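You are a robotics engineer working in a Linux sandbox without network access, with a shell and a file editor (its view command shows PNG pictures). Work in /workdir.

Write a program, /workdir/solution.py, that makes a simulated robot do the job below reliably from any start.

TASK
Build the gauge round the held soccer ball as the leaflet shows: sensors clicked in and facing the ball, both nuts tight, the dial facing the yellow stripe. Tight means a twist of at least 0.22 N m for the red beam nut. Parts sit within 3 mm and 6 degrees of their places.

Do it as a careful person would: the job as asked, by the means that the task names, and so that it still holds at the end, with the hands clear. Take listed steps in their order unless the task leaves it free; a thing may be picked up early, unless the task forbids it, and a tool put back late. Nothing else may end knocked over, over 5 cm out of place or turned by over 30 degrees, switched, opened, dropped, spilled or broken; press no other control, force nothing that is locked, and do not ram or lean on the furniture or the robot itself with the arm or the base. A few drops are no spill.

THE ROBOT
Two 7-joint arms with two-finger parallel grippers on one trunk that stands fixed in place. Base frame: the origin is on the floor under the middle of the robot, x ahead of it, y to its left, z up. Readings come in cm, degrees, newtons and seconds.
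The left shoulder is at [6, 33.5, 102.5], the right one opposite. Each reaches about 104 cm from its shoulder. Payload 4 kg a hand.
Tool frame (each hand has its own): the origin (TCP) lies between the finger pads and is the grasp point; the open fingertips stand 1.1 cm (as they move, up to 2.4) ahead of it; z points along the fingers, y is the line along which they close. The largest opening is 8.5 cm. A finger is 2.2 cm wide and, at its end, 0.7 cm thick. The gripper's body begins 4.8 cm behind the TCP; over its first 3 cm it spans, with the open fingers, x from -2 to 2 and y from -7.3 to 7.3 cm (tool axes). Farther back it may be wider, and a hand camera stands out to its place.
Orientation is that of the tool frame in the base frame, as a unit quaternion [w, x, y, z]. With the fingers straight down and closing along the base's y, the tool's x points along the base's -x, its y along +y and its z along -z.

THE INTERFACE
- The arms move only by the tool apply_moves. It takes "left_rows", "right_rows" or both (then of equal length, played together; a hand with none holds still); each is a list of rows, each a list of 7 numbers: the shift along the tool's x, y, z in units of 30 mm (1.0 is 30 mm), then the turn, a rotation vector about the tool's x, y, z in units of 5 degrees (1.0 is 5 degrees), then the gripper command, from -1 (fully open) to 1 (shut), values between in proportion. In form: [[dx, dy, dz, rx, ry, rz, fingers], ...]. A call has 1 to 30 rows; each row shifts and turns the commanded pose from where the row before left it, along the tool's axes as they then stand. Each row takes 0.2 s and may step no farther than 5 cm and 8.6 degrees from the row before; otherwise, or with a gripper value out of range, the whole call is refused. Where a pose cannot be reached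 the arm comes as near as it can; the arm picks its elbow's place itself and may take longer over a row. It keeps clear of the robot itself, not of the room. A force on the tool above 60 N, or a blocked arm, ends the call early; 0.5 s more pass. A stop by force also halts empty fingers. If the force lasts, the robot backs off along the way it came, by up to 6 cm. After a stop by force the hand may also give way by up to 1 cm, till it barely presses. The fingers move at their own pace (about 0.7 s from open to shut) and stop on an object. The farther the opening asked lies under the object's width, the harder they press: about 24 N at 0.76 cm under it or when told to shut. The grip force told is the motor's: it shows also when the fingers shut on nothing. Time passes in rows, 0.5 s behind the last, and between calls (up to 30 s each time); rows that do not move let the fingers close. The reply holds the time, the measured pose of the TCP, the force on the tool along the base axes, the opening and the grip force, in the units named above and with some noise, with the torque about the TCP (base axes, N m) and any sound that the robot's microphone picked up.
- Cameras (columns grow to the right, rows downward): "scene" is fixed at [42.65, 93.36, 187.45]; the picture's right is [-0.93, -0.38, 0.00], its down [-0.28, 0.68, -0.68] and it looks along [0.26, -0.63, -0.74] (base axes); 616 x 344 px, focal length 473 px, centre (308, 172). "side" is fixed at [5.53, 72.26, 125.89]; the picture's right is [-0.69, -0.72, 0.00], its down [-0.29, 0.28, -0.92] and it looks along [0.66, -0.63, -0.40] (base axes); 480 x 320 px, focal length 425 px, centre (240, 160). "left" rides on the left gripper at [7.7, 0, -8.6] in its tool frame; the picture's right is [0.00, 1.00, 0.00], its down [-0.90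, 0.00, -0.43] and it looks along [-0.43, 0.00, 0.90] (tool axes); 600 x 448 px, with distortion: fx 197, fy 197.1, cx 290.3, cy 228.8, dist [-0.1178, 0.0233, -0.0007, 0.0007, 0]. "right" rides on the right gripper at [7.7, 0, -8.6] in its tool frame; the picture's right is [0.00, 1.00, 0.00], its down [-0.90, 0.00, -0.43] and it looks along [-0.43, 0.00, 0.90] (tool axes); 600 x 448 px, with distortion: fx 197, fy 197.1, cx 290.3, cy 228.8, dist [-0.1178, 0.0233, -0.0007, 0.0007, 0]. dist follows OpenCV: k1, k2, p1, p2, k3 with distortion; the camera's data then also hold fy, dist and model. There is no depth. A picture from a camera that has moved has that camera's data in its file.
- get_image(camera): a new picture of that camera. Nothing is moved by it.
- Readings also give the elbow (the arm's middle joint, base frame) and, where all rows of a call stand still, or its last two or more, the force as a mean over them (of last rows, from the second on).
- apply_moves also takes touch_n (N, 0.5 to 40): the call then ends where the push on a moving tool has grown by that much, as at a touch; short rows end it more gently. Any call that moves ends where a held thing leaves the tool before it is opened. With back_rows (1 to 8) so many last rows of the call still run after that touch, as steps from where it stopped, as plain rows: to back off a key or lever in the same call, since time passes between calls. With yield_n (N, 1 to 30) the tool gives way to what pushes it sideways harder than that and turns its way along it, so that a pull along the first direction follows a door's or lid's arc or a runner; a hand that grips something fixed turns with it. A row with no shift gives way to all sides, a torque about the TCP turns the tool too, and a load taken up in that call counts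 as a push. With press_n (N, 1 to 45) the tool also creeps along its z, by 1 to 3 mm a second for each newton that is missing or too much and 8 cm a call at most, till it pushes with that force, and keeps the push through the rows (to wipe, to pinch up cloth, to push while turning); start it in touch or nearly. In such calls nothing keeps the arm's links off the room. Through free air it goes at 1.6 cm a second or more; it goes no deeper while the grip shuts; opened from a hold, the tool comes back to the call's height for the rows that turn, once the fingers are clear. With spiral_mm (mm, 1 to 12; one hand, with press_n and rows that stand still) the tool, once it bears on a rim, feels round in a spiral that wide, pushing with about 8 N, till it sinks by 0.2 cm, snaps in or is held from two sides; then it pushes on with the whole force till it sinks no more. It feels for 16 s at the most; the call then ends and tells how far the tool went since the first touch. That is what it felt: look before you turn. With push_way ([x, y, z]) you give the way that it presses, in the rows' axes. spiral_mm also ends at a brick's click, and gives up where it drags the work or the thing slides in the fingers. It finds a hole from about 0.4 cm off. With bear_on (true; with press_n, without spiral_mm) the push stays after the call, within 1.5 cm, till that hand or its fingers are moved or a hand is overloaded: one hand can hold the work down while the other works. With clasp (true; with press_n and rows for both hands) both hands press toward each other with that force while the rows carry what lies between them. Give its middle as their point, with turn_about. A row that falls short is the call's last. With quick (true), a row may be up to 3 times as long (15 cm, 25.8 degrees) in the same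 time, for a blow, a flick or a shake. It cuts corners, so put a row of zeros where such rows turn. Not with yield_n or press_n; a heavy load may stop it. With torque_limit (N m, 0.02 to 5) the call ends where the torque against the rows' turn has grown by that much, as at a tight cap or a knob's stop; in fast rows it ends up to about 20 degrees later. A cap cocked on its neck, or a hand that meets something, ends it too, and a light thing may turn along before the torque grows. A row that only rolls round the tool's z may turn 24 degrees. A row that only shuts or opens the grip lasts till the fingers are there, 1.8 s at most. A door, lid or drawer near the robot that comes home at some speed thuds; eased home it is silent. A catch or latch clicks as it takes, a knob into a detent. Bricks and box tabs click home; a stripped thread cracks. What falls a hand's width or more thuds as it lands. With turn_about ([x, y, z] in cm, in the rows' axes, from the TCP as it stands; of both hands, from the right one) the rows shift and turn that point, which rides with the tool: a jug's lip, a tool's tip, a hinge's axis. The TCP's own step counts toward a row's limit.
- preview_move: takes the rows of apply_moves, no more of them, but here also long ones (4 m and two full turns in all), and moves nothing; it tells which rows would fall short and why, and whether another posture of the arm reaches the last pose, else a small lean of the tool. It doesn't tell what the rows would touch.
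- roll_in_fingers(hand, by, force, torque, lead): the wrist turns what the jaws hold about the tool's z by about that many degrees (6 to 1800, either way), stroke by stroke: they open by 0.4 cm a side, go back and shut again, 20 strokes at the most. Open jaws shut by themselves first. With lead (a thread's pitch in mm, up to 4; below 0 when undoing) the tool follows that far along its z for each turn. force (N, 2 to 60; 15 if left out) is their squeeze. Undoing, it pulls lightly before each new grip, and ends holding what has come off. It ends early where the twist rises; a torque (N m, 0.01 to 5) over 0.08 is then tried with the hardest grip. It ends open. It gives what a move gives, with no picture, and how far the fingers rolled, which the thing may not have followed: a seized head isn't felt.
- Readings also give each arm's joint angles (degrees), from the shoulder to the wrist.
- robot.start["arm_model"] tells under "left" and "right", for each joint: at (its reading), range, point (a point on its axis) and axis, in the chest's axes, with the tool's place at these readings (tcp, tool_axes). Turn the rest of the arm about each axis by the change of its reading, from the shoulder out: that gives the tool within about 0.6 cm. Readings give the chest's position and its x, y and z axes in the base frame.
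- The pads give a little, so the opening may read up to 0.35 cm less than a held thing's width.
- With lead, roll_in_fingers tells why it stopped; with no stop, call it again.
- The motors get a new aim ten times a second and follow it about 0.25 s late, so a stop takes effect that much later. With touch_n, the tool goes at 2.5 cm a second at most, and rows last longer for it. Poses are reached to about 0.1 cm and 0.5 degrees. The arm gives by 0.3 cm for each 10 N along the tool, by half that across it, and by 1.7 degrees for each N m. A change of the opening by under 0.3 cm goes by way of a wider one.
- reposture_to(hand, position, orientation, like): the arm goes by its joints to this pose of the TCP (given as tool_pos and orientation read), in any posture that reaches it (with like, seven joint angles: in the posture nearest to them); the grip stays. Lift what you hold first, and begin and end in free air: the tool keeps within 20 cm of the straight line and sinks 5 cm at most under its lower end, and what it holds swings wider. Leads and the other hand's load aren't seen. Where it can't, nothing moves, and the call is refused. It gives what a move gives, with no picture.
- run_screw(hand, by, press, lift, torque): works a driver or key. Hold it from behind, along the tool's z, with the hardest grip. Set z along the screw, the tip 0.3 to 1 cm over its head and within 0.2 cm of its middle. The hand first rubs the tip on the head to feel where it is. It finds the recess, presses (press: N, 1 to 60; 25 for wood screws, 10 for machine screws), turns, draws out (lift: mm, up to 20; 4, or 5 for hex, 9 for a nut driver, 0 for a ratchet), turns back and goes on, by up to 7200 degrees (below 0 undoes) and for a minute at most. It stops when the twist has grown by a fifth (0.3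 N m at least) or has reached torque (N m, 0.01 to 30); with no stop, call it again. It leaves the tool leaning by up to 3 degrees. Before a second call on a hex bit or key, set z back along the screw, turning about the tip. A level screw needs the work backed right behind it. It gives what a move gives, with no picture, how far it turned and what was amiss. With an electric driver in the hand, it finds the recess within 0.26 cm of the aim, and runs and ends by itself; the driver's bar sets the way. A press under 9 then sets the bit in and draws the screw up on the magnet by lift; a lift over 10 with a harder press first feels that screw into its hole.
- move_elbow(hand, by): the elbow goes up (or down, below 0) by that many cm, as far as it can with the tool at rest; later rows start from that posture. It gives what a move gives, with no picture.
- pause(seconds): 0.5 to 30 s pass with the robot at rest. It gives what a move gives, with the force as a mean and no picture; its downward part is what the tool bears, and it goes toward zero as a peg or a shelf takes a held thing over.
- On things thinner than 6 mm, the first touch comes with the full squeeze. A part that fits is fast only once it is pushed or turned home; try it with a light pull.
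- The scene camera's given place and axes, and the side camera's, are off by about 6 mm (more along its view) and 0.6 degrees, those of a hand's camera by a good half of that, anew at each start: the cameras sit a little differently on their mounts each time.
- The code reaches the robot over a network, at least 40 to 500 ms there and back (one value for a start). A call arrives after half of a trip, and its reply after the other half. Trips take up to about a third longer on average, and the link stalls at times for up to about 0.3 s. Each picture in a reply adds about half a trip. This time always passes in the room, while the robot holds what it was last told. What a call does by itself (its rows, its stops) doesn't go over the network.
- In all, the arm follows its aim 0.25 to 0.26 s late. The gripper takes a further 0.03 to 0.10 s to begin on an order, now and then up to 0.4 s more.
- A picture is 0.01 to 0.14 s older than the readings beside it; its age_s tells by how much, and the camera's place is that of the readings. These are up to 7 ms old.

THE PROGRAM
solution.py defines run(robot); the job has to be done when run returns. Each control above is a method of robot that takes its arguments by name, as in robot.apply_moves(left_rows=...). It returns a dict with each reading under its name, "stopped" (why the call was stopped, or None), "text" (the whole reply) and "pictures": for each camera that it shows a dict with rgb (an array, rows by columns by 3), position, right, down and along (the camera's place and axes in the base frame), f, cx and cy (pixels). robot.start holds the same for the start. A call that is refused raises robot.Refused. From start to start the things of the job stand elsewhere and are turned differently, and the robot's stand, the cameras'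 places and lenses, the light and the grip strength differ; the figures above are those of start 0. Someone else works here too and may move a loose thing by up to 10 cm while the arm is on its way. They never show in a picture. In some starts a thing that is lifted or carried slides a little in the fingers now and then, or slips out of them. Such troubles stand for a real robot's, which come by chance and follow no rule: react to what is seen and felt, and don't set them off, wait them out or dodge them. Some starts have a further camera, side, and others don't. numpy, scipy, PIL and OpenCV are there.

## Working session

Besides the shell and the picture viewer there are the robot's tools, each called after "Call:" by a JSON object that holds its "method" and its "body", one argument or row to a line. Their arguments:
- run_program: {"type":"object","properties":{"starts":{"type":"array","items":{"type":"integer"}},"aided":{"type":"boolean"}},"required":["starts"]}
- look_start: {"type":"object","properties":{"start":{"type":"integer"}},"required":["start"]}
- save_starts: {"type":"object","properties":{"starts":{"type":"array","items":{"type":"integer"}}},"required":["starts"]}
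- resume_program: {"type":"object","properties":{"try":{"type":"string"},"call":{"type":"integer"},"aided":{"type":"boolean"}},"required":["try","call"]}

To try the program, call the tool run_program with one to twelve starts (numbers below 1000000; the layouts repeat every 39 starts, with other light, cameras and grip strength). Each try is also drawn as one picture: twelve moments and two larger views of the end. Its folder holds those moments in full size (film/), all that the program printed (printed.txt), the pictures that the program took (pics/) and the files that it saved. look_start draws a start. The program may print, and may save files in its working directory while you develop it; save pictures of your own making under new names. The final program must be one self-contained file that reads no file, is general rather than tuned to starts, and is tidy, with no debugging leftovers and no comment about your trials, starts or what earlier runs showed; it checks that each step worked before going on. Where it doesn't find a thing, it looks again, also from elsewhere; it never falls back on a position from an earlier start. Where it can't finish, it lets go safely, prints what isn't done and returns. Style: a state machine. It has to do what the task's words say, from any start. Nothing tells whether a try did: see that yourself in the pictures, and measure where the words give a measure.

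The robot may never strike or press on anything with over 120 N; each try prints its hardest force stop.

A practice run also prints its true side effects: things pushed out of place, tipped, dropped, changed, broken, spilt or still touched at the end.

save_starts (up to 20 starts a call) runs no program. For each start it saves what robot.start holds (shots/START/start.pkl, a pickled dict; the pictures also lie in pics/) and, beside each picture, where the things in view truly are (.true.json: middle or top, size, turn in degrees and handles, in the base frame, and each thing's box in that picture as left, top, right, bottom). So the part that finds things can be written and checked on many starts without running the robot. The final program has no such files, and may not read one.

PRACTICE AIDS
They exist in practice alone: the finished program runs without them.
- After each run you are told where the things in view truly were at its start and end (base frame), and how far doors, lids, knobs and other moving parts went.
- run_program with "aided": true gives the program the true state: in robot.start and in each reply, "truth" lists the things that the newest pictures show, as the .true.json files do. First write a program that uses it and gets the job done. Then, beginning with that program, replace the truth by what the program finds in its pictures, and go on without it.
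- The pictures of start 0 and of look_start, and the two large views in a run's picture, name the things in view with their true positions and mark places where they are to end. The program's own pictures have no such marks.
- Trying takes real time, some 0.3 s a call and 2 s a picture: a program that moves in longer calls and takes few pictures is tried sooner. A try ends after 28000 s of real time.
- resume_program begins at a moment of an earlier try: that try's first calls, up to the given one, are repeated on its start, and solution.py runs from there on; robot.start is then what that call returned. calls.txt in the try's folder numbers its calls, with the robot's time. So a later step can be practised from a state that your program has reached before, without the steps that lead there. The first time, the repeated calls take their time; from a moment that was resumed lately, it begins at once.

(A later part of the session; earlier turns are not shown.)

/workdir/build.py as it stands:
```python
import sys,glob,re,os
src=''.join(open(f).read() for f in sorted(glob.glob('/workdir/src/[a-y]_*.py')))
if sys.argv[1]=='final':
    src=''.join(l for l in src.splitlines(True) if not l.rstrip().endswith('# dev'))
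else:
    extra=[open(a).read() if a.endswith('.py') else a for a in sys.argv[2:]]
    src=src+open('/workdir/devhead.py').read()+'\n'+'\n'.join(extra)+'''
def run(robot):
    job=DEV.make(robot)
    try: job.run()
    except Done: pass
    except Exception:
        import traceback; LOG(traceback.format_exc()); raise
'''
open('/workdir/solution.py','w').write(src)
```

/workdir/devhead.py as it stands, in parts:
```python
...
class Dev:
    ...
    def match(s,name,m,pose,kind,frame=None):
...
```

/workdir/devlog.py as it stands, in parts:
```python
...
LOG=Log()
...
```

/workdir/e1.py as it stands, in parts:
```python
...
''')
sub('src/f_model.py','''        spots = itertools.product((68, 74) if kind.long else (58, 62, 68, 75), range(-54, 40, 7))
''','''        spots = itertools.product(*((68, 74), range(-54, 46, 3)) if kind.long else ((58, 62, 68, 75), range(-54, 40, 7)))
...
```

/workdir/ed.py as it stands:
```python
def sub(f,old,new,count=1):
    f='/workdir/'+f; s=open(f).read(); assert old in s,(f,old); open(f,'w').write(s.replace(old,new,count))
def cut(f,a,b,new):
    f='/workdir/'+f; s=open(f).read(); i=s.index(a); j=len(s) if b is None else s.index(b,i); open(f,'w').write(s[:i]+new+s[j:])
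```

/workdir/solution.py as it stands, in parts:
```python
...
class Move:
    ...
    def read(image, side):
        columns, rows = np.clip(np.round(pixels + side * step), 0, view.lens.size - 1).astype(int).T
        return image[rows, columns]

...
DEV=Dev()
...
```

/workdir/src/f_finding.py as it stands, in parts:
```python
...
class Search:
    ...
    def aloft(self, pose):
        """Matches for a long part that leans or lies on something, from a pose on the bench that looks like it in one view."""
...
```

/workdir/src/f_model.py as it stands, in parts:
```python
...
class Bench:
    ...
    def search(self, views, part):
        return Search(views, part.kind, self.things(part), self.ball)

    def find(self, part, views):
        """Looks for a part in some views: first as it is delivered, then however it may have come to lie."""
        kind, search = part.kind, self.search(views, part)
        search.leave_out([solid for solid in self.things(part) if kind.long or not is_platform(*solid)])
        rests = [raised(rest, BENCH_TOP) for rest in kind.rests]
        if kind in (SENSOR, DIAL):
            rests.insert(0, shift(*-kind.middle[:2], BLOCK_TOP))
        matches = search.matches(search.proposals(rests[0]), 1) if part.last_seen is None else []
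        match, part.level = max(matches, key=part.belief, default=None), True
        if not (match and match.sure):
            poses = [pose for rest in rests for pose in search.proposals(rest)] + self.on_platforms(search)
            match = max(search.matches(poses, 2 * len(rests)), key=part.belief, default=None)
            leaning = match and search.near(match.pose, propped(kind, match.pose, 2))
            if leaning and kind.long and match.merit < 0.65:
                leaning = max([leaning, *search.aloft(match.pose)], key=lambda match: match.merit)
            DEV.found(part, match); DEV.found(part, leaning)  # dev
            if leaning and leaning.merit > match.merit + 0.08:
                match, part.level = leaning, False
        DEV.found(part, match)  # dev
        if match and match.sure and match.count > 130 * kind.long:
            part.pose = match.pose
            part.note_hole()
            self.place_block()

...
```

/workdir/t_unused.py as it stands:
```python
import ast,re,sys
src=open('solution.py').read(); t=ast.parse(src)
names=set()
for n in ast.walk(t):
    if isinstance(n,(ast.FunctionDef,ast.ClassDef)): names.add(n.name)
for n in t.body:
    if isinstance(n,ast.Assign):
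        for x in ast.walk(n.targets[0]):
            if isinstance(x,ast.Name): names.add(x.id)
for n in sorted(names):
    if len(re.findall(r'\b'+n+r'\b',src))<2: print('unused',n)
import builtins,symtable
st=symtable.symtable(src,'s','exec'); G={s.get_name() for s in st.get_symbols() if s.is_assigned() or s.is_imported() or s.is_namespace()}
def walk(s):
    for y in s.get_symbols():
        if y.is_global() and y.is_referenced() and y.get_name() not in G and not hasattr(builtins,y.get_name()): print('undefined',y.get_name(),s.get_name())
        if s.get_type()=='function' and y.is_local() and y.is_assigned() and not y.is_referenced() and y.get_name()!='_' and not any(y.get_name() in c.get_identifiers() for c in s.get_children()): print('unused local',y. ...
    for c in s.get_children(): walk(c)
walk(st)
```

```bash
cd /workdir && cat src/h_job.py
```

```text
# --------------------------------------------------------------------------- the job

SIDES = {"right": -1, "left": 1}
OVERVIEWS = {"right": [shift(55, -45, 105) @ aim(0, 20), shift(50, -14, 100) @ aim(5, 22)],
             "left": [shift(55, 25, 105) @ aim(0, 20)]}
PARKING = {"right": shift(41, -49, 108) @ aim(0, 25), "left": shift(41, 49, 108) @ aim(0, 25)}
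# Where a hand looks from: its place from the base's middle, its yaw and its pitch, for the left side.
CLOSE_LOOKS = [(-16, 17, 14, -10, 22), (-5, 28, 16, -55, 20), (7, 35, 19, 0, 20), (-16, 36, 19, 0, 15)]
FURTHER_LOOKS = [(-22, 0, 17, 0, 25), (10, 30, 20, -35, 40), (-8, 47, 22, -15, 25), (-18, 22, 30, 0, 20),
                 (-12, 18, 42, 0, 22), (-12, 5, 44, 0, 22)]
FACE_LOOK = (-17, 0, 32, 0, 45)
LIFT = 3.5                  # how far a part is taken straight up off the bench
PECKS = [(0, 0), (-1, 0), (1, 0), (0, -1), (0, 1), (-1, -1), (1, 1), (-1, 1), (1, -1), (0, 0)]
STROKE = 105                # how far a nut is turned with one grip
THREAD_HEIGHT = 0.75        # how far over its seat a nut meets the thread
NUT_TORQUE = 0.35           # N m
MOST_SETBACKS = 8           # in one step


class Step:
    """One part to be built in; seat is its place in the base's axes."""

    def __init__(self, name, kind, seat):
        self.name, self.kind, self.seat = name, kind, seat
        self.done, self.detours = False, 0
        self.shunned = []       # moves that the arm could not begin

    def allows(self, move):
        return not any(move.resembles(other) for other in self.shunned)


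def leaflet_steps():
    """The steps in the leaflet's order."""
    def pair(kind, height, reach=POST_REACH):
        return [Step(f"{side} {kind.name}", kind, shift(0, sign * reach, height) @ turn(z=-90 * sign))
                for side, sign in SIDES.items()]

    carriers, beam_top = SOCKET_HEIGHT + SPACER_HEIGHT, POST_LENGTH + BEAM_THICKNESS
    return [*pair(POST, 0), *pair(SPACER, SOCKET_HEIGHT), *pair(CARRIER, carriers),
            *pair(SENSOR, carriers + CARRIER_HEIGHT, POST_REACH - SENSOR_REACH),
            Step("beam", BEAM, shift(z=POST_LENGTH) @ turn(z=90)), *pair(NUT, beam_top),
            Step("bush", BUSH, shift(z=beam_top)), Step("dial", DIAL, shift(z=BALL_HEIGHT + BALL_RADIUS + DIAL_STEM))]


class Job:
    """A state machine: each state is a method that returns the next state, or None at the end.

    survey -> next_step -> plan -> approach -> pick -> bring -> put [-> sink [-> screw or check_stem]]
    -> release [-> snap] -> inspect -> next_step [-> check_face] -> tick_off -> next_step ... -> finish.
    A Setback leads to recover, and from there to look_round or carry_on; too many of them lead to give_up.
    """

    def __init__(self, robot):
        self.robot, readings = robot, dict(robot.start)
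        self.arms = {hand: Arm(robot, hand, readings) for hand in SIDES}
        self.steps = leaflet_steps()
        self.bench = Bench([step.kind for step in self.steps])
        self.step = self.part = self.arm = self.move = None
        self.final = False      # whether the move under way ends in the part's seat
        self.setbacks = 0

    def run(self):
        state = self.survey
        state = DEV.begin(self, state)  # dev
        while state:
            try:
                DEV.enter(self, state)  # dev
                state = state()
            except (Setback, self.robot.Refused) as trouble:
                print(f"{self.step.name if self.step else 'survey'}: {trouble}")
                LOG("SETBACK", trouble)  # dev
                self.setbacks += 1
                state = self.recover if self.setbacks <= MOST_SETBACKS else self.give_up

    # ----------------------------------------------------------------------- getting about

    def room(self, arm):
        """What one arm has to keep clear of, the other arm included."""
        return self.bench.room(balls=[ball for other in self.arms.values() if other is not arm for ball in other.bulk()])

    def park(self, arm):
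        if apart(arm.aimed, PARKING[arm.hand])[0] > 1:
            arm.go(PARKING[arm.hand], self.room(arm))
            if abs(arm.reading("elbow")[1]) < 28:       # it would be in the other arm's way
                arm.raise_elbow(20)

    def make_room_for(self, arm):
        for other in self.arms.values():
            if other is not arm:
                self.park(other)

    def look_from(self, arm, tool):
        arm.go(tool, self.room(arm))
        return arm.look()

    def lookouts(self, arm, looks):
        sign, middle = SIDES[arm.hand], shift(*self.bench.base[:3, 3])
        return [middle @ shift(x, sign * y, z) @ aim(sign * yaw, pitch) for x, y, z, yaw, pitch in looks]

    # ----------------------------------------------------------------------- seats

    @property
    def seat(self):
        return self.bench.base @ self.step.seat

    def loose_parts(self):
        """The parts that could serve for this step; one that is already on the seat is the only one."""
        loose = [part for part in self.bench.parts if part.kind is self.step.kind and not part.built and part.pose is not None]
        return [part for part in loose if self.on_seat(part)] or loose

    def on_seat(self, part):
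        """Whether a part is in its seat or on the way into it."""
        x, y, z = part.middle - carry(self.seat, part.kind.middle)
        return math.hypot(x, y) < 1.2 and -1 < z < part.kind.hover and lean(part.pose) < 20

    def is_home(self, part):
        kind, (x, y, z) = part.kind, part.middle - carry(self.seat, part.kind.middle)
        if kind in (SENSOR, NUT):
            return part.fast and self.on_seat(part) and kind.angle(part.pose, self.seat) < 30
        askew = lean(part.pose) > 12 if kind is BUSH else kind.angle(part.pose, self.seat) > 5
        return math.hypot(x, y) < 0.6 and -1 < z < 0.4 and not askew

    def target(self, part):
        """The part's seat. The fingers hold a sensor and the bush too low to take them all the way home."""
        kind, room = part.kind, self.bench.room(part)
        if kind is SENSOR:
            side = np.sign(self.step.seat[1, 3])
            pose = self.seat @ shift(z=0.55) @ turn(y=-2) @ turn(z=-2 * side)      # leaning away from the ball
            lead = np.array([[0, 0, kind.hover - 0.55], [-2.5, -0.3 * side, 3.5]]) @ self.bench.base[:3, :3].T
            return Site(pose, lead, room, kind.rim, kind.home, cramped=True)
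        short = 0.5 if kind is BUSH else 0
        return Site(raised(self.seat, short), straight_up(kind.hover - short), room, kind.rim, kind.home, STROKE * (kind is NUT))

    def source(self, part, target):
        """Where a part is taken from. One that sits badly in its seat is drawn out the way it went in."""
        if not self.on_seat(part):
            depth = (DIAL_STEM if part.kind is DIAL else PEG_LENGTH + 0.5) * in_block(part.pose)
            return Site(part.pose, straight_up(depth + LIFT), target.room)
        out = max((part.pose - target.poses[0])[2, 3], 0)
        return target.but(poses=part.pose, lead=target.lead - out * UP)

    def stops(self, part):
        """Sites at which a part can be set down: the hole in the block that it came in, and the bench."""
        room = self.bench.room(part)
        if part.hole is not None:
            depth, step = (PEG_LENGTH, 180) if part.kind is SENSOR else (DIAL_STEM, 30)
            yield Site(part.hole @ spins(step), np.outer([depth + 0.45, depth + 3.5], UP), room, depth)
        for rest in part.kind.rests:
            poses = self.bench.free_places(part, part.kind, rest)
            if len(poses):
                yield Site(poses, straight_up(LIFT), room)

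    # ----------------------------------------------------------------------- states: finding things

    def survey(self):
        """Finds the base, with it how the two hand cameras really sit, and then the parts."""
        self.bench.base, views = None, []
        for hand, arm in self.arms.items():
            aside = shift(*DICE.normal(0, min(self.setbacks, 2), 3))
            own = [self.look_from(arm, aside @ tool) for tool in OVERVIEWS[hand]]
            arm.lens.wood = wood_tint(own)
            views += own
        self.bench.base = find_stripe(views)
        if self.bench.base is None:
            raise Setback("the yellow stripe is not to be seen")
        for arm in self.arms.values():
            self.make_room_for(arm)
            views += [self.look_from(arm, aside @ tool) for tool in self.lookouts(arm, CLOSE_LOOKS)]
            self.park(arm)
            views.append(arm.look())
        base = calibrate(views, self.bench.base)
        if base is None:
            raise Setback("the base does not fit its pictures")
        self.bench.base = base
        self.bench.find_leaflet(views)
        if self.bench.leaflet is None and not self.setbacks:
            raise Setback("the leaflet is not to be seen")
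        self.setbacks = 0
        for part in self.bench.parts:
            self.bench.find(part, views)
        return self.look_round

    def look_round(self):
        """Looks for the parts that are not known, from one place after another, the likeliest first."""
        bench = self.bench
        lost = [part for part in bench.parts if part.pose is None]
        if not lost:
            return self.next_step
        place = next((part.last_seen for part in lost if part.last_seen is not None), bench.base[:3, 3])
        lookouts = [(arm, tool) for arm in self.arms.values() for tool in self.lookouts(arm, CLOSE_LOOKS + FURTHER_LOOKS)]
        lookouts.sort(key=lambda lookout: np.linalg.norm((carry(lookout[1], np.array([5, 0, 12])) - place) * [1, 1, 0.7]))
        lookouts.sort(key=lambda lookout, first=lookouts[0][0]: lookout[0] is not first)
        views = []
        for arm, tool in lookouts:
            if bench.room().tool_gaps(tool[None], gripper_balls(WIDEST))[0] < 2:
                continue
            self.make_room_for(arm)
            if arm.asked_opening < WIDEST:
                arm.open_to(WIDEST)
            try:
                views.append(self.look_from(arm, tool))
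            except NoWay:
                continue
            if len(views) > 1:
                self.seek(lost, views[-4:])
            if all(part.pose is not None for part in lost):
                break
        return self.next_step

    def seek(self, parts, views):
        """Looks for lost parts in some views, first on the seat. A part that fell may have shifted the leaflet."""
        self.bench.find_leaflet(views)
        for part in parts:
            if part.pose is None and part is self.part and self.final and not self.step.done:
                search, freedom = self.bench.search(views, part), propped(part.kind, self.seat)
                match = max((search.near(raised(self.seat, share * part.kind.rim), freedom) for share in (0, 0.5, 1)),
                            key=lambda match: match.sure * match.merit)
                DEV.found(part, match)  # dev
                if match.sure:
                    part.pose, part.level = match.pose, False
            if part.pose is None:
                self.bench.find(part, views)

    def next_step(self):
        self.step = next((step for step in self.steps if not step.done), None)
        if self.step is None:
            return self.finish
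        parts = self.loose_parts()
        if not parts:
            self.setbacks += 2
            raise Setback("the part is not to be seen")
        if self.is_home(parts[0]):
            self.part = parts[0]
            return self.check_face if self.part.kind is DIAL else self.tick_off
        if parts[0] is self.part and self.part.kind is SENSOR and self.on_seat(self.part) and self.setbacks < 2:
            return self.snap
        return self.plan

    # ----------------------------------------------------------------------- states: planning

    def plan(self):
        """Chooses the part, the arm and the grip; a part is set down between where none will do."""
        for self.final, moves in self.choices():
            for move in moves:
                move.cost += 0.5 * self.setbacks * DICE.random()
            self.move = best_of(moves, 2 if self.final else 8)
            if self.move:
                self.part, self.arm = self.move.part, self.move.arm
                self.step.detours += not self.final
                LOG("plan", self.final, self.arm.hand, self.move.cost, self.move.strain, desc(self.move.take.tool), self.move.take.opening, "->", desc(self.move.leave.tool), self.move.leave.opening)  # dev
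                LOG("  route", len(self.move.rows), "risk %.1f" % drop_risk(self.move.rows[:, :3, 3], self.bench.ball).sum(), self.move.rows[::3, :3, 3].round().astype(int).tolist())  # dev
                return self.approach
        self.step.shunned.clear()
        if self.setbacks % 2:
            for part in self.loose_parts():
                part.forget()
        raise Setback("there is no way to take it to its place")

    def choices(self):
        """Lists of moves, from the plainest on, and whether they end in the seat."""
        parts = self.loose_parts()
        yield True, [move for part in parts for move in self.direct_moves(part)]
        for stops in zip(*map(self.stops, parts)) if self.step.detours < 6 else ():
            yield False, [move for part, stop in zip(parts, stops) for move in self.detours(part, stop)]
        if self.step.detours < 8:
            yield False, [move for part in parts if not self.on_seat(part) for move in self.fetches(part)]

    def moves_between(self, arm, part, source, target):
        return list(filter(self.step.allows, moves_between(arm, part, source, target)))

    def direct_moves(self, part):
        moves, site = [], self.target(part)
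        for arm in self.arms.values():
            target = Options(part.kind, site, arm.chain)
            source = Options(part.kind, self.source(part, site), arm.chain, np.isfinite(target.least))
            moves += self.moves_between(arm, part, source, target)
        for move in moves:
            move.cost += apart(part.pose, self.seat)[0] / 25
        return moves

    def stop_cost(self, start, stop):
        """What it costs to set a part down at a place on its way to the seat; more near the bench's edge."""
        return (apart(start, stop)[0] + apart(stop, self.seat)[0]) / 40 + 8 * drop_risk(stop[:3, 3] + 8 * UP, self.bench.ball)

    def detours(self, part, stop, most=4):
        """Moves to a place from which another grip or the other arm can take the part to its seat."""
        kind, target = part.kind, self.target(part)
        source, fitting, legs = self.source(part, target), kind.over_bench(stop.poses[0]), {}
        for arm, site in itertools.product(self.arms.values(), (source, target)):
            there = Options(kind, site, arm.chain, fitting)
            here = Options(kind, stop, arm.chain, there.cheapest_grips())
            legs[arm, site] = there, (here.by_pose() + there.least + kind.grips[2]).min(1)
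< truncated lines 295-391 >
...art).fit(part.pose, freedom).pose
        tool = part.pose @ take.grip
        if apart(arm.tool, tool)[0] > 0.15:
            arm.aimed = arm.tool
            arm.glide(tool, step=0.3, touch_n=6)
        arm.open_to(0)
        if self.move.loose and 1 < arm.opening < self.move.width:
            self.move.width = round(arm.opening + 0.1, 1)
        if not arm.grips(self.move.width):
            arm.open_to(take.opening)
            part.forget()
            raise Setback("the fingers did not close on it")
        if part.kind is NUT and self.on_seat(part):
            self.move.leave = take
        # The pads centre the part and square it up; what is left is a shift and a turn between them.
        miss = inverse(arm.tool) @ tool
        arm.held = shift(miss[0, 3], 0, miss[2, 3]) @ turn(y=rotation_vector(miss)[1]) @ inverse(take.grip)
        part.note_hole()
        arm.load, arm.width, arm.heard_snap, part.pose, part.views = part, self.move.width, False, None, []
        return self.screw if self.move.leave is take else self.bring

    def bring(self):
        arm, take = self.arm, self.move.take
        lead = [shift(*offset) @ arm.aimed for offset in take.site.lead]
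        lead[-1] = between(lead[-2] if len(lead) > 1 else arm.aimed, lead[-1], 0.85)
        arm.fly([*along([arm.aimed, *lead, take.top], 1.3)[1:], *self.move.rows])
        return self.put

    def check_hold(self):
        """Looks how the part sits in the fingers, and takes note if it has slid."""
        arm, kind = self.arm, self.part.kind
        if not arm.grips(arm.width):
            raise Setback("it has left the fingers")
        view = arm.look()
        search, pose = self.bench.search([view], self.part), view.tool @ arm.held
        match = search.near(pose, gripped(kind, view.tool, arm.held))
        DEV.match("hold", match, pose, kind, view.tool)  # dev
        if not match.likely:
            match = search.near(pose, gripped(kind, view.tool, arm.held, 3))
            DEV.match("wide hold", match, pose, kind, view.tool)  # dev
            if match.support < 0.75 or not match.sure:
                return
        distance, angle = apart(view.tool, match.pose @ inverse(arm.held))
        if distance > 0.2 or angle > 1.5:
            arm.held = inverse(view.tool) @ match.pose

    def holding_at(self, offset):
        """The tool's pose that holds the part at a shift from where it is to be left."""
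        return shift(*offset) @ self.move.leave.part @ inverse(self.arm.held)

    def height(self):
        """How far the held part is over its seat, or over the place where it is to be set down."""
        middle, goal = self.part.kind.middle, self.seat if self.final else self.move.leave.part
        return (carry(self.arm.tool @ self.arm.held, middle) - carry(goal, middle))[2]

    def lower(self):
        """Lowers the part straight down till it bears, slowly near the rim and near the end."""
        arm, site = self.arm, self.move.leave.site
        start = self.height()
        heights, end = [start], (site.poses[0] - self.seat)[2, 3] if site.cramped else -1.2
        while heights[-1] > end:
            slow = abs(heights[-1] - site.rim) < 1.2 or heights[-1] < 1.2
            heights.append(max(heights[-1] - (0.2 if slow else 0.5), end))
        arm.play([raised(arm.aimed, height - start) for height in heights[1:]], touch_n=5)
        LOG("height", self.height())  # dev
        if not arm.grips(arm.width):
            raise Setback("it has left the fingers")

    def put(self):
        """Lowers the part into its place by touch; where it bears on the rim, tries a little to each side."""
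        arm, site = self.arm, self.move.leave.site
        self.check_hold()
        distance, angle = apart(self.holding_at(site.lead[-1]), self.move.leave.top)
        if distance > 0.8 or angle > 5:
            return self.carry_on
        if arm.glide(*map(self.holding_at, site.lead[::-1]), step=1.0, **({"touch_n": 5} if site.cramped else {})):
            raise Setback("the hand met something over the place")
        arm.aimed = arm.tool
        if not site.rim:
            self.lower()
            return self.release
        inside = site.rim - 2 if self.part.kind is DIAL else max(0.7 * site.rim, site.rim - 1.5, site.home)
        above = self.holding_at(site.lead[0])
        for x, y in np.array(PECKS) * (0.2 if self.part.kind is SENSOR else 0.3):
            arm.glide_freely(raised(arm.aimed, min(0.8, (above - arm.aimed)[2, 3])), step=0.5)
            arm.glide_freely(moved_to(above, np.r_[above[:2, 3] + [x, y], arm.aimed[2, 3]]), step=0.5)
            self.lower()
            if self.height() < inside:
                return self.sink
        if self.part.kind is DIAL:      # feeling round would let its thin stem slide off the beam
            raise Setback("it does not go into its place")
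        return self.sink

    def sink(self):
        """Takes the part the rest of the way home; where it sticks, feels round for the way on."""
        arm, kind, site, spirals = self.arm, self.part.kind, self.move.leave.site, 0
        while self.height() > site.home:
            before = self.height()
            self.lower()
            if self.height() > before - 0.15:
                if spirals == 2 and self.height() < min(3, 0.4 * site.rim):
                    break       # it may have slid in the fingers; the next look will tell
                if spirals == 2:
                    raise Setback("it does not go into its place")
                spirals += 1
                arm.play([arm.aimed] * 3, spiral_mm=5, **arm.pressing(6 if kind is SENSOR else 12))
                LOG("height", self.height())  # dev
        if kind is NUT and self.height() < THREAD_HEIGHT / 2:
            arm.glide_freely(self.holding_at(site.lead[0]), step=1.0)
            arm.held = kind.turned_round(arm.held)
            raise Setback("it slid over the thread, so it is upside down")
        return {NUT: self.screw, DIAL: self.check_stem}.get(kind, self.release)

    def check_stem(self):
        """Looks whether the dial has gone down into its hole, not beside it, before the fingers let go."""
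        arm = self.arm
        self.check_hold()
        dial, hole = arm.tool @ arm.held, self.move.leave.part
        if np.linalg.norm((dial - hole)[:2, 3]) > 0.9 or self.height() > 1.5 or lean(dial) > 12:
            raise Setback("its stem is not in the hole")
        return self.release

    def screw(self):
        """Runs a nut down its stud, stroke by stroke, and tightens it."""
        arm, part, opening = self.arm, self.part, self.move.leave.opening
        axis, start, misses = carry(arm.tool @ arm.held, part.kind.middle), raised(arm.tool, -self.height()), 0
        spare = Room([box(0, 130, -70, 70, 0, self.seat[2, 3])], []).tool_gaps(start[None], gripper_balls(arm.width))[0]
        start = raised(start, -np.clip(spare - 0.35, -0.2, 0.3))      # as low as the beam lets the fingers go
        LOG("spare", spare)  # dev
        part.pose, part.level, arm.load = self.seat, False, None      # the stud keeps it from here on

        def turned(tool, angles):
            return [shift(*axis) @ turn(z=-angle) @ shift(*-axis) @ tool for angle in angles]

        def swing_back():
            angle = apart(start, arm.aimed)[1]
            rows = [arm.aimed, *turned(start, np.linspace(angle, 0, 2 + int(angle / 8))[1:])]
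            arm.play(rows, [opening] * len(rows))
            arm.aimed = arm.tool

        def tighten():
            swing_back()
            arm.play([start, start], [opening, 0])
            for angle in range(3, STROKE, 3):
                arm.play(turned(start, [angle] * 3))
                LOG("tighten", angle, "twist", arm.twist(axis))  # dev
                if arm.twist(axis) > NUT_TORQUE:
                    return True
                if angle > 12 and arm.twist(axis) < 0.06:
                    return False
            return False

        arm.play(turned(arm.aimed, np.linspace(5, STROKE, 21)), torque_limit=0.25, **arm.pressing(5))
        for _ in range(40):
            swing_back()
            rows = [start, start, *turned(start, np.linspace(7.5, STROKE, 14))]
            stopped = arm.play(rows, [opening] + [arm.width - 0.45] * (len(rows) - 1), torque_limit=0.15)
            _ % 4 == 0 and DEV.nut(self)  # dev
            misses = 0 if arm.grips(arm.width) else misses + 1
            if misses == 3:
                arm.open_to(opening)
                part.forget()
                raise Setback("it has left its stud")
            if stopped and tighten():
                part.fast = True
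                swing_back()
                return self.release
        arm.open_to(opening)
        raise Setback("it does not get tight")

    def release(self):
        arm, part, leave = self.arm, self.part, self.move.leave
        tool = arm.tool
        arm.open_to(leave.opening)
        part.pose = self.seat if self.final else leave.part if leave.site.rim else part.kind.settled(leave.part)
        part.level, arm.load = not self.final, None
        arm.glide_freely(shift(*(leave.back - leave.tool)[:3, 3]) @ tool, step=1.0 if leave.site.cramped else 2.0)
        return self.snap if leave.site.cramped else self.inspect

    def snap(self):
        """Presses a sensor home with the edge of the shut fingertips, till it clicks."""
        arm, side = self.arm, np.sign(self.step.seat[1, 3])
        camera_up = self.move.leave.tool[2, 0] > 0
        top = moved_to(self.bench.base, carry(self.seat, np.array([0.1, 0, SENSOR_HEIGHT])))
        tool = top @ aim(6 * side, 45, camera_up) @ shift(1.1 if camera_up else -1.1, 0, -fingertip(0))
        self.make_room_for(arm)
        arm.open_to(0)
        arm.go(raised(tool, 2), self.room(arm))
        for force in (6, 12, 18):
            touched = arm.glide(raised(tool, -0.8), step=0.25, touch_n=force)
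            height = (arm.tool - tool)[2, 3]
            LOG("snap", arm.heard_snap, height)  # dev
            arm.glide_freely(raised(tool, 2))
            self.part.fast = arm.heard_snap or bool(touched and force > 15 and abs(height) < 0.15)
            if self.part.fast:
                break
        arm.glide_freely(arm.aimed @ shift(z=-6))
        arm.open_to(5)
        if not self.part.fast:
            self.part.forget()
            raise Setback("it does not click")
        return self.inspect

    def inspect(self):
        """Looks whether the part is where it was left."""
        part, view = self.part, self.arm.look()
        freedom = seated(part.kind) if self.final else part.freedom(part.pose)
        match = self.bench.search([view], part).near(part.pose, freedom)
        DEV.match("inspect", match, part.pose, part.kind)  # dev
        if not match.likely:
            part.forget()
            raise Setback("it is not to be seen where it was left")
        if match.sure:
            part.pose, part.views = match.pose, [view]
        if self.final and not self.is_home(part):
            part.forget()
            raise Setback("it does not sit as it should")
        return self.next_step

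    def check_face(self):
        """Looks at the dial from the side of the stripe."""
        arm, part = self.arm, self.part
        self.make_room_for(arm)
        search = self.bench.search([self.look_from(arm, tool) for tool in self.lookouts(arm, [FACE_LOOK])], part)
        match = search.near(part.pose, seated(DIAL))
        DEV.match("face %.1f" % search.facing(part.pose), match, part.pose, DIAL)  # dev
        if not match.likely or search.facing(match.pose) < 1:
            part.forget()
            raise Setback("it is not to be seen from the front")
        part.pose = match.pose
        if DIAL.angle(part.pose, self.seat) > 20:
            raise Setback("it does not face the stripe")
        return self.tick_off

    def tick_off(self):
        self.part.built = self.step.done = True
        self.part.pose, self.setbacks = self.seat, 0
        return self.next_step

    # ----------------------------------------------------------------------- states: mishaps and the end

    def free_hands(self):
        """Takes note of a lost load, and draws the empty hands out of tight places."""
        for arm in self.arms.values():
            if arm.load and not arm.grips(arm.width):
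                arm.load.lose(arm.tool[:3, 3])
                arm.load = None
                if arm.opening > 0.3:
                    arm.open_to(arm.opening + 1)
            if not arm.load:
                arm.back_out(self.bench.room())

    def recover(self):
        self.free_hands()
        if self.step is None and not any(part.pose is not None for part in self.bench.parts):
            return self.survey
        return self.carry_on if self.arm and self.arm.load else self.look_round

    def carry_on(self):
        """With the part still in the fingers, finds a new way to its seat, or else to a free place."""
        arm, part, leave = self.arm, self.part, self.move.leave
        arm.aimed = arm.tool
        x, y, z = carry(arm.tool @ arm.held, part.kind.middle) - carry(leave.part, part.kind.middle) - leave.site.lead[0]
        if math.hypot(x, y) < (4 if part.kind is DIAL else 1.5) and z < 0:
            arm.glide_freely(raised(arm.aimed, -z), step=1.0)
        self.check_hold()
        seats = [(True, self.target(part))] if self.final and self.setbacks < 3 else []
        for final, site in seats + [(False, stop) for stop in self.stops(part) if self.setbacks < 4 or not stop.rim]:
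            options = Options(part.kind, site, arm.chain, grips=(inverse(arm.held)[None], np.array([arm.width]), np.zeros(1)))
            options.costs += [self.stop_cost(arm.tool, pose) for pose in options.parts]
            for stance in options.stances(0, 6):
                if stance.settle(arm.chain, True):
                    arm.go(stance.top, self.room(arm), stance.path(True), stance.postures, stance.strain)
                    self.final, self.move.leave = final, stance
                    return self.put
        raise Setback("there is no place to put it")

    def give_up(self):
        """Sets down what is held, and ends."""
        try:
            self.free_hands()
            if self.arm and self.arm.load:
                self.carry_on()
                self.put()
                self.release()
        except (Setback, self.robot.Refused) as trouble:
            print(f"letting go: {trouble}")
        return self.finish

    def finish(self):
        """Takes the hands away and tells what is left undone."""
        for arm in self.arms.values():
            try:
                self.park(arm)
            except (Setback, self.robot.Refused) as trouble:
                print(f"parking: {trouble}")
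        undone = [step.name for step in self.steps if not step.done]
        print("Not done: " + ", ".join(undone) if undone else "The gauge is built.")


def run(robot):
    Job(robot).run()
```

```bash
cd /workdir && export OPENBLAS_NUM_THREADS=1 && python3 - <<'E'
from ed import *
sub('src/f_model.py','''                leaning = max([leaning, *search.aloft(match.pose)], key=lambda match: match.merit)
''','''                others = [other for other in search.aloft(match.pose) if other.support > 0.55]
                leaning = max([leaning, *others], key=lambda match: match.merit)
''')
E
python3 build.py dev && (timeout 200 sh fk.sh 3 17)
```

```text
(no output)
```

```bash
cd /workdir && export OPENBLAS_NUM_THREADS=1 && python3 build.py dev; echo rc=$?; cat fk.sh; echo ----; cat fr.sh; echo; sh fr.sh 3 17; ls -la /tmp/fsol/
```

```text
rc=0
# fk.sh starts...
export OPENBLAS_NUM_THREADS=1
cp /workdir/solution.py /tmp/fsol/solution.py 2>/dev/null || (mkdir -p /tmp/fsol; cp /workdir/solution.py /tmp/fsol/)
printf '%s\n' "$@" | xargs -P ${P:-2} -I{} sh -c 'timeout 1500 python3 /workdir/fake.py {} > /tmp/fsol/out{}.txt 2>&1'
----
for i in "$@"; do echo "--- $i: $(tail -2 /tmp/fsol/out$i.txt | tr '\n' ' ') repos $(grep -c ' repos' /tmp/f_start$i/log.txt) $(grep 'robot time' /tmp/f_start$i/log.txt)"; grep -h "^plan\|SETB\|SHORT" /tmp/f_start$i/log.txt | awk '/SETB|SHORT|False/{print;f=1;next} f||$6>0.9{print} {f=0}' | cut -c1-170; done

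--- 3: The gauge is built.  repos 37 robot time 703.72 cpu 68.40
plan True left 4.53 0.14 p[71.3 18.9 76.9] yaw-23 pitch0 camup 4.80 -> p[ 70.4 -27.3  87.2] yaw-0 pitch90 camup 4.80
plan True left 3.48 0.27 p[69.8 24.9 76.9] yaw-124 pitch0 camdown 4.80 -> p[70.4  7.7 87.2] yaw-0 pitch90 camup 4.80
plan True right 3.01 0.26 p[ 79.6 -34.6  79.2] yaw30 pitch60 camup 5.80 -> p[ 71.2 -27.3  85.4] yaw-0 pitch60 camup 5.80
plan True right 6.32 0.28 p[ 86.6 -35.8  80.3] yaw59 pitch50 camup 5.80 -> p[69.8  7.7 86.5] yaw0 pitch50 camup 5.80
plan False right 12.50 0.11 p[ 66.3 -47.7  77. ] yaw-90 pitch20 camup 6.20 -> p[ 57.1 -20.6  77. ] yaw60 pitch20 camup 6.20
plan True right 5.88 1.39 p[ 57.  -20.8  77.2] yaw60 pitch70 camup 6.20 -> p[ 71.8 -28.   89.4] yaw90 pitch70 camup 6.20
plan False right 7.76 0.37 p[ 67.1 -37.1  77.2] yaw87 pitch30 camup 6.20 -> p[62.  16.8 77.2] yaw90 pitch30 camup 6.20
plan True left 2.72 0.02 p[62.  18.1 76.8] yaw-90 pitch60 camup 6.20 -> p[71.8  8.3 89. ] yaw-90 pitch60 camup 6.20
plan True right 6.48 0.12 p[ 58.6 -36.   82.2] yaw-174 pitch25 camup 4.20 -> p[ 70.1 -23.2  93.4] yaw6 pitch25 camup 2.80
plan True right 6.16 0.29 p[ 55.7 -41.9  82.2] yaw6 pitch35 camup 3.40 -> p[70.2  3.6 93.4] yaw-5 pitch35 camup 2.80
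plan True left 6.26 0.40 p[75.8 32.3 76.6] yaw-4 pitch55 camup 4.80 -> p[ 71.8  -8.7 105.6] yaw-90 pitch55 camup 4.80
plan True right 5.98 0.00 p[ 58.3 -29.4  77.2] yaw90 pitch30 camup 5.20 -> p[ 71.5 -27.8 107.8] yaw60 pitch30 camup 5.20
plan True left 6.72 0.00 p[55.9 10.3 77.1] yaw69 pitch40 camup 5.20 -> p[ 71.2   7.3 107.7] yaw30 pitch40 camup 5.20
plan True left 5.47 0.02 p[55.2  2.7 77.2] yaw42 pitch70 camup 4.40 -> p[ 70.4 -10.2 106.9] yaw15 pitch70 camup 4.40
plan True right 4.78 0.12 p[ 57.9 -48.2  81.9] yaw6 pitch40 camdown 7.40 -> p[ 71.6  -9.8 108.4] yaw0 pitch40 camdown 7.40
--- 17: The gauge is built.  repos 53 robot time 759.65 cpu 64.54
plan True left 4.57 0.11 p[70.9 18.9 76.9] yaw-125 pitch0 camdown 4.80 -> p[ 70.4 -27.3  89.2] yaw-0 pitch90 camup 4.80
plan True left 3.56 0.31 p[76.4 26.6 77.2] yaw-3 pitch10 camup 4.80 -> p[70.1  7.7 88.9] yaw0 pitch100 camup 4.80
plan True right 3.13 0.30 p[ 83.1 -43.9  79.2] yaw-8 pitch60 camup 5.80 -> p[ 71.2 -27.3  85.4] yaw-0 pitch60 camup 5.80
plan True right 5.01 0.34 p[ 81.8 -35.1  79.4] yaw57 pitch50 camdown 5.80 -> p[71.4  7.7 85.6] yaw0 pitch50 camdown 5.80
plan False right 11.84 0.20 p[ 66.9 -47.2  77.4] yaw-85 pitch0 camdown 6.20 -> p[ 57.3 -20.2  77.4] yaw60 pitch0 camdown 6.20
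plan True right 5.84 1.44 p[ 57.  -20.8  77.2] yaw60 pitch70 camup 6.20 -> p[ 71.8 -28.   89.4] yaw90 pitch70 camup 6.20
plan False right 7.89 0.43 p[ 67.3 -36.6  77.2] yaw98 pitch20 camup 6.20 -> p[62.  16.9 77.2] yaw90 pitch20 camup 6.20
plan True left 2.72 0.02 p[62.  18.1 76.8] yaw-90 pitch60 camup 6.20 -> p[71.8  8.3 89. ] yaw-90 pitch60 camup 6.20
plan True right 7.35 0.43 p[ 60.7 -43.3  82.2] yaw173 pitch25 camup 4.20 -> p[ 70.1 -23.2  93.4] yaw6 pitch25 camup 2.80
plan True right 6.26 0.28 p[ 56.5 -48.3  82.2] yaw-7 pitch35 camup 4.20 -> p[70.2  3.6 93.4] yaw-5 pitch35 camup 2.80
plan True left 6.30 0.58 p[75.8 33.6 76.6] yaw-3 pitch55 camup 4.80 -> p[ 71.8  -8.7 105.6] yaw-90 pitch55 camup 4.80
plan True right 5.85 0.00 p[ 59.5 -31.2  77.2] yaw67 pitch30 camup 5.20 -> p[ 71.5 -27.8 107.8] yaw60 pitch30 camup 5.20
plan True left 6.93 0.10 p[56.8 12.1 77.1] yaw-49 pitch40 camup 5.20 -> p[ 71.2   7.3 107.7] yaw30 pitch40 camup 5.20
plan True left 5.47 0.02 p[54.5  1.9 77.2] yaw43 pitch70 camup 4.40 -> p[ 70.4 -10.2 106.9] yaw15 pitch70 camup 4.40
plan True right 5.00 0.04 p[ 57.1 -55.1  82.2] yaw-7 pitch30 camdown 7.40 -> p[ 71.5  -9.8 108.7] yaw0 pitch30 camdown 7.40
total 220
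drwxr-xr-x  2 agent agent   4096 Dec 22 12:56 .
drwxrwxrwt 26 root  root    4096 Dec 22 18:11 ..
-rw-r--r--  1 agent agent     20 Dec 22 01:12 out0.txt
-rw-r--r--  1 agent agent    197 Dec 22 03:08 out1.txt
-rw-r--r--  1 agent agent     20 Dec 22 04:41 out16.txt
-rw-r--r--  1 agent agent     20 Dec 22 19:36 out17.txt
-rw-r--r--  1 agent agent     80 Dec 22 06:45 out18.txt
-rw-r--r--  1 agent agent     20 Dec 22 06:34 out19.txt
-rw-r--r--  1 agent agent     20 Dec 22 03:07 out2.txt
-rw-r--r--  1 agent agent     20 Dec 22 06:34 out24.txt
-rw-r--r--  1 agent agent     20 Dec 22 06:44 out27.txt
-rw-r--r--  1 agent agent     20 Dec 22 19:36 out3.txt
-rw-r--r--  1 agent agent     20 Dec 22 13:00 out30.txt
-rw-r--r--  1 agent agent     20 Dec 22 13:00 out31.txt
-rw-r--r--  1 agent agent     20 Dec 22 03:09 out4.txt
-rw-r--r--  1 agent agent     80 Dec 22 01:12 out7.txt
-rw-r--r--  1 agent agent 158323 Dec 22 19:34 solution.py
```

```bash
cd /workdir && python3 build.py final && grep -c "DEV\|LOG" solution.py; python3 t_unused.py | grep -v local; awk 'length>130' solution.py | wc -l; python3 -c "import ast;ast.parse(open('solution.py').read())" && cp solution.py sol_037.py && rm -rf src_037 && cp -r src src_037; wc solution.py
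```

```text
0
0
  2890  17804 149461 solution.py
```

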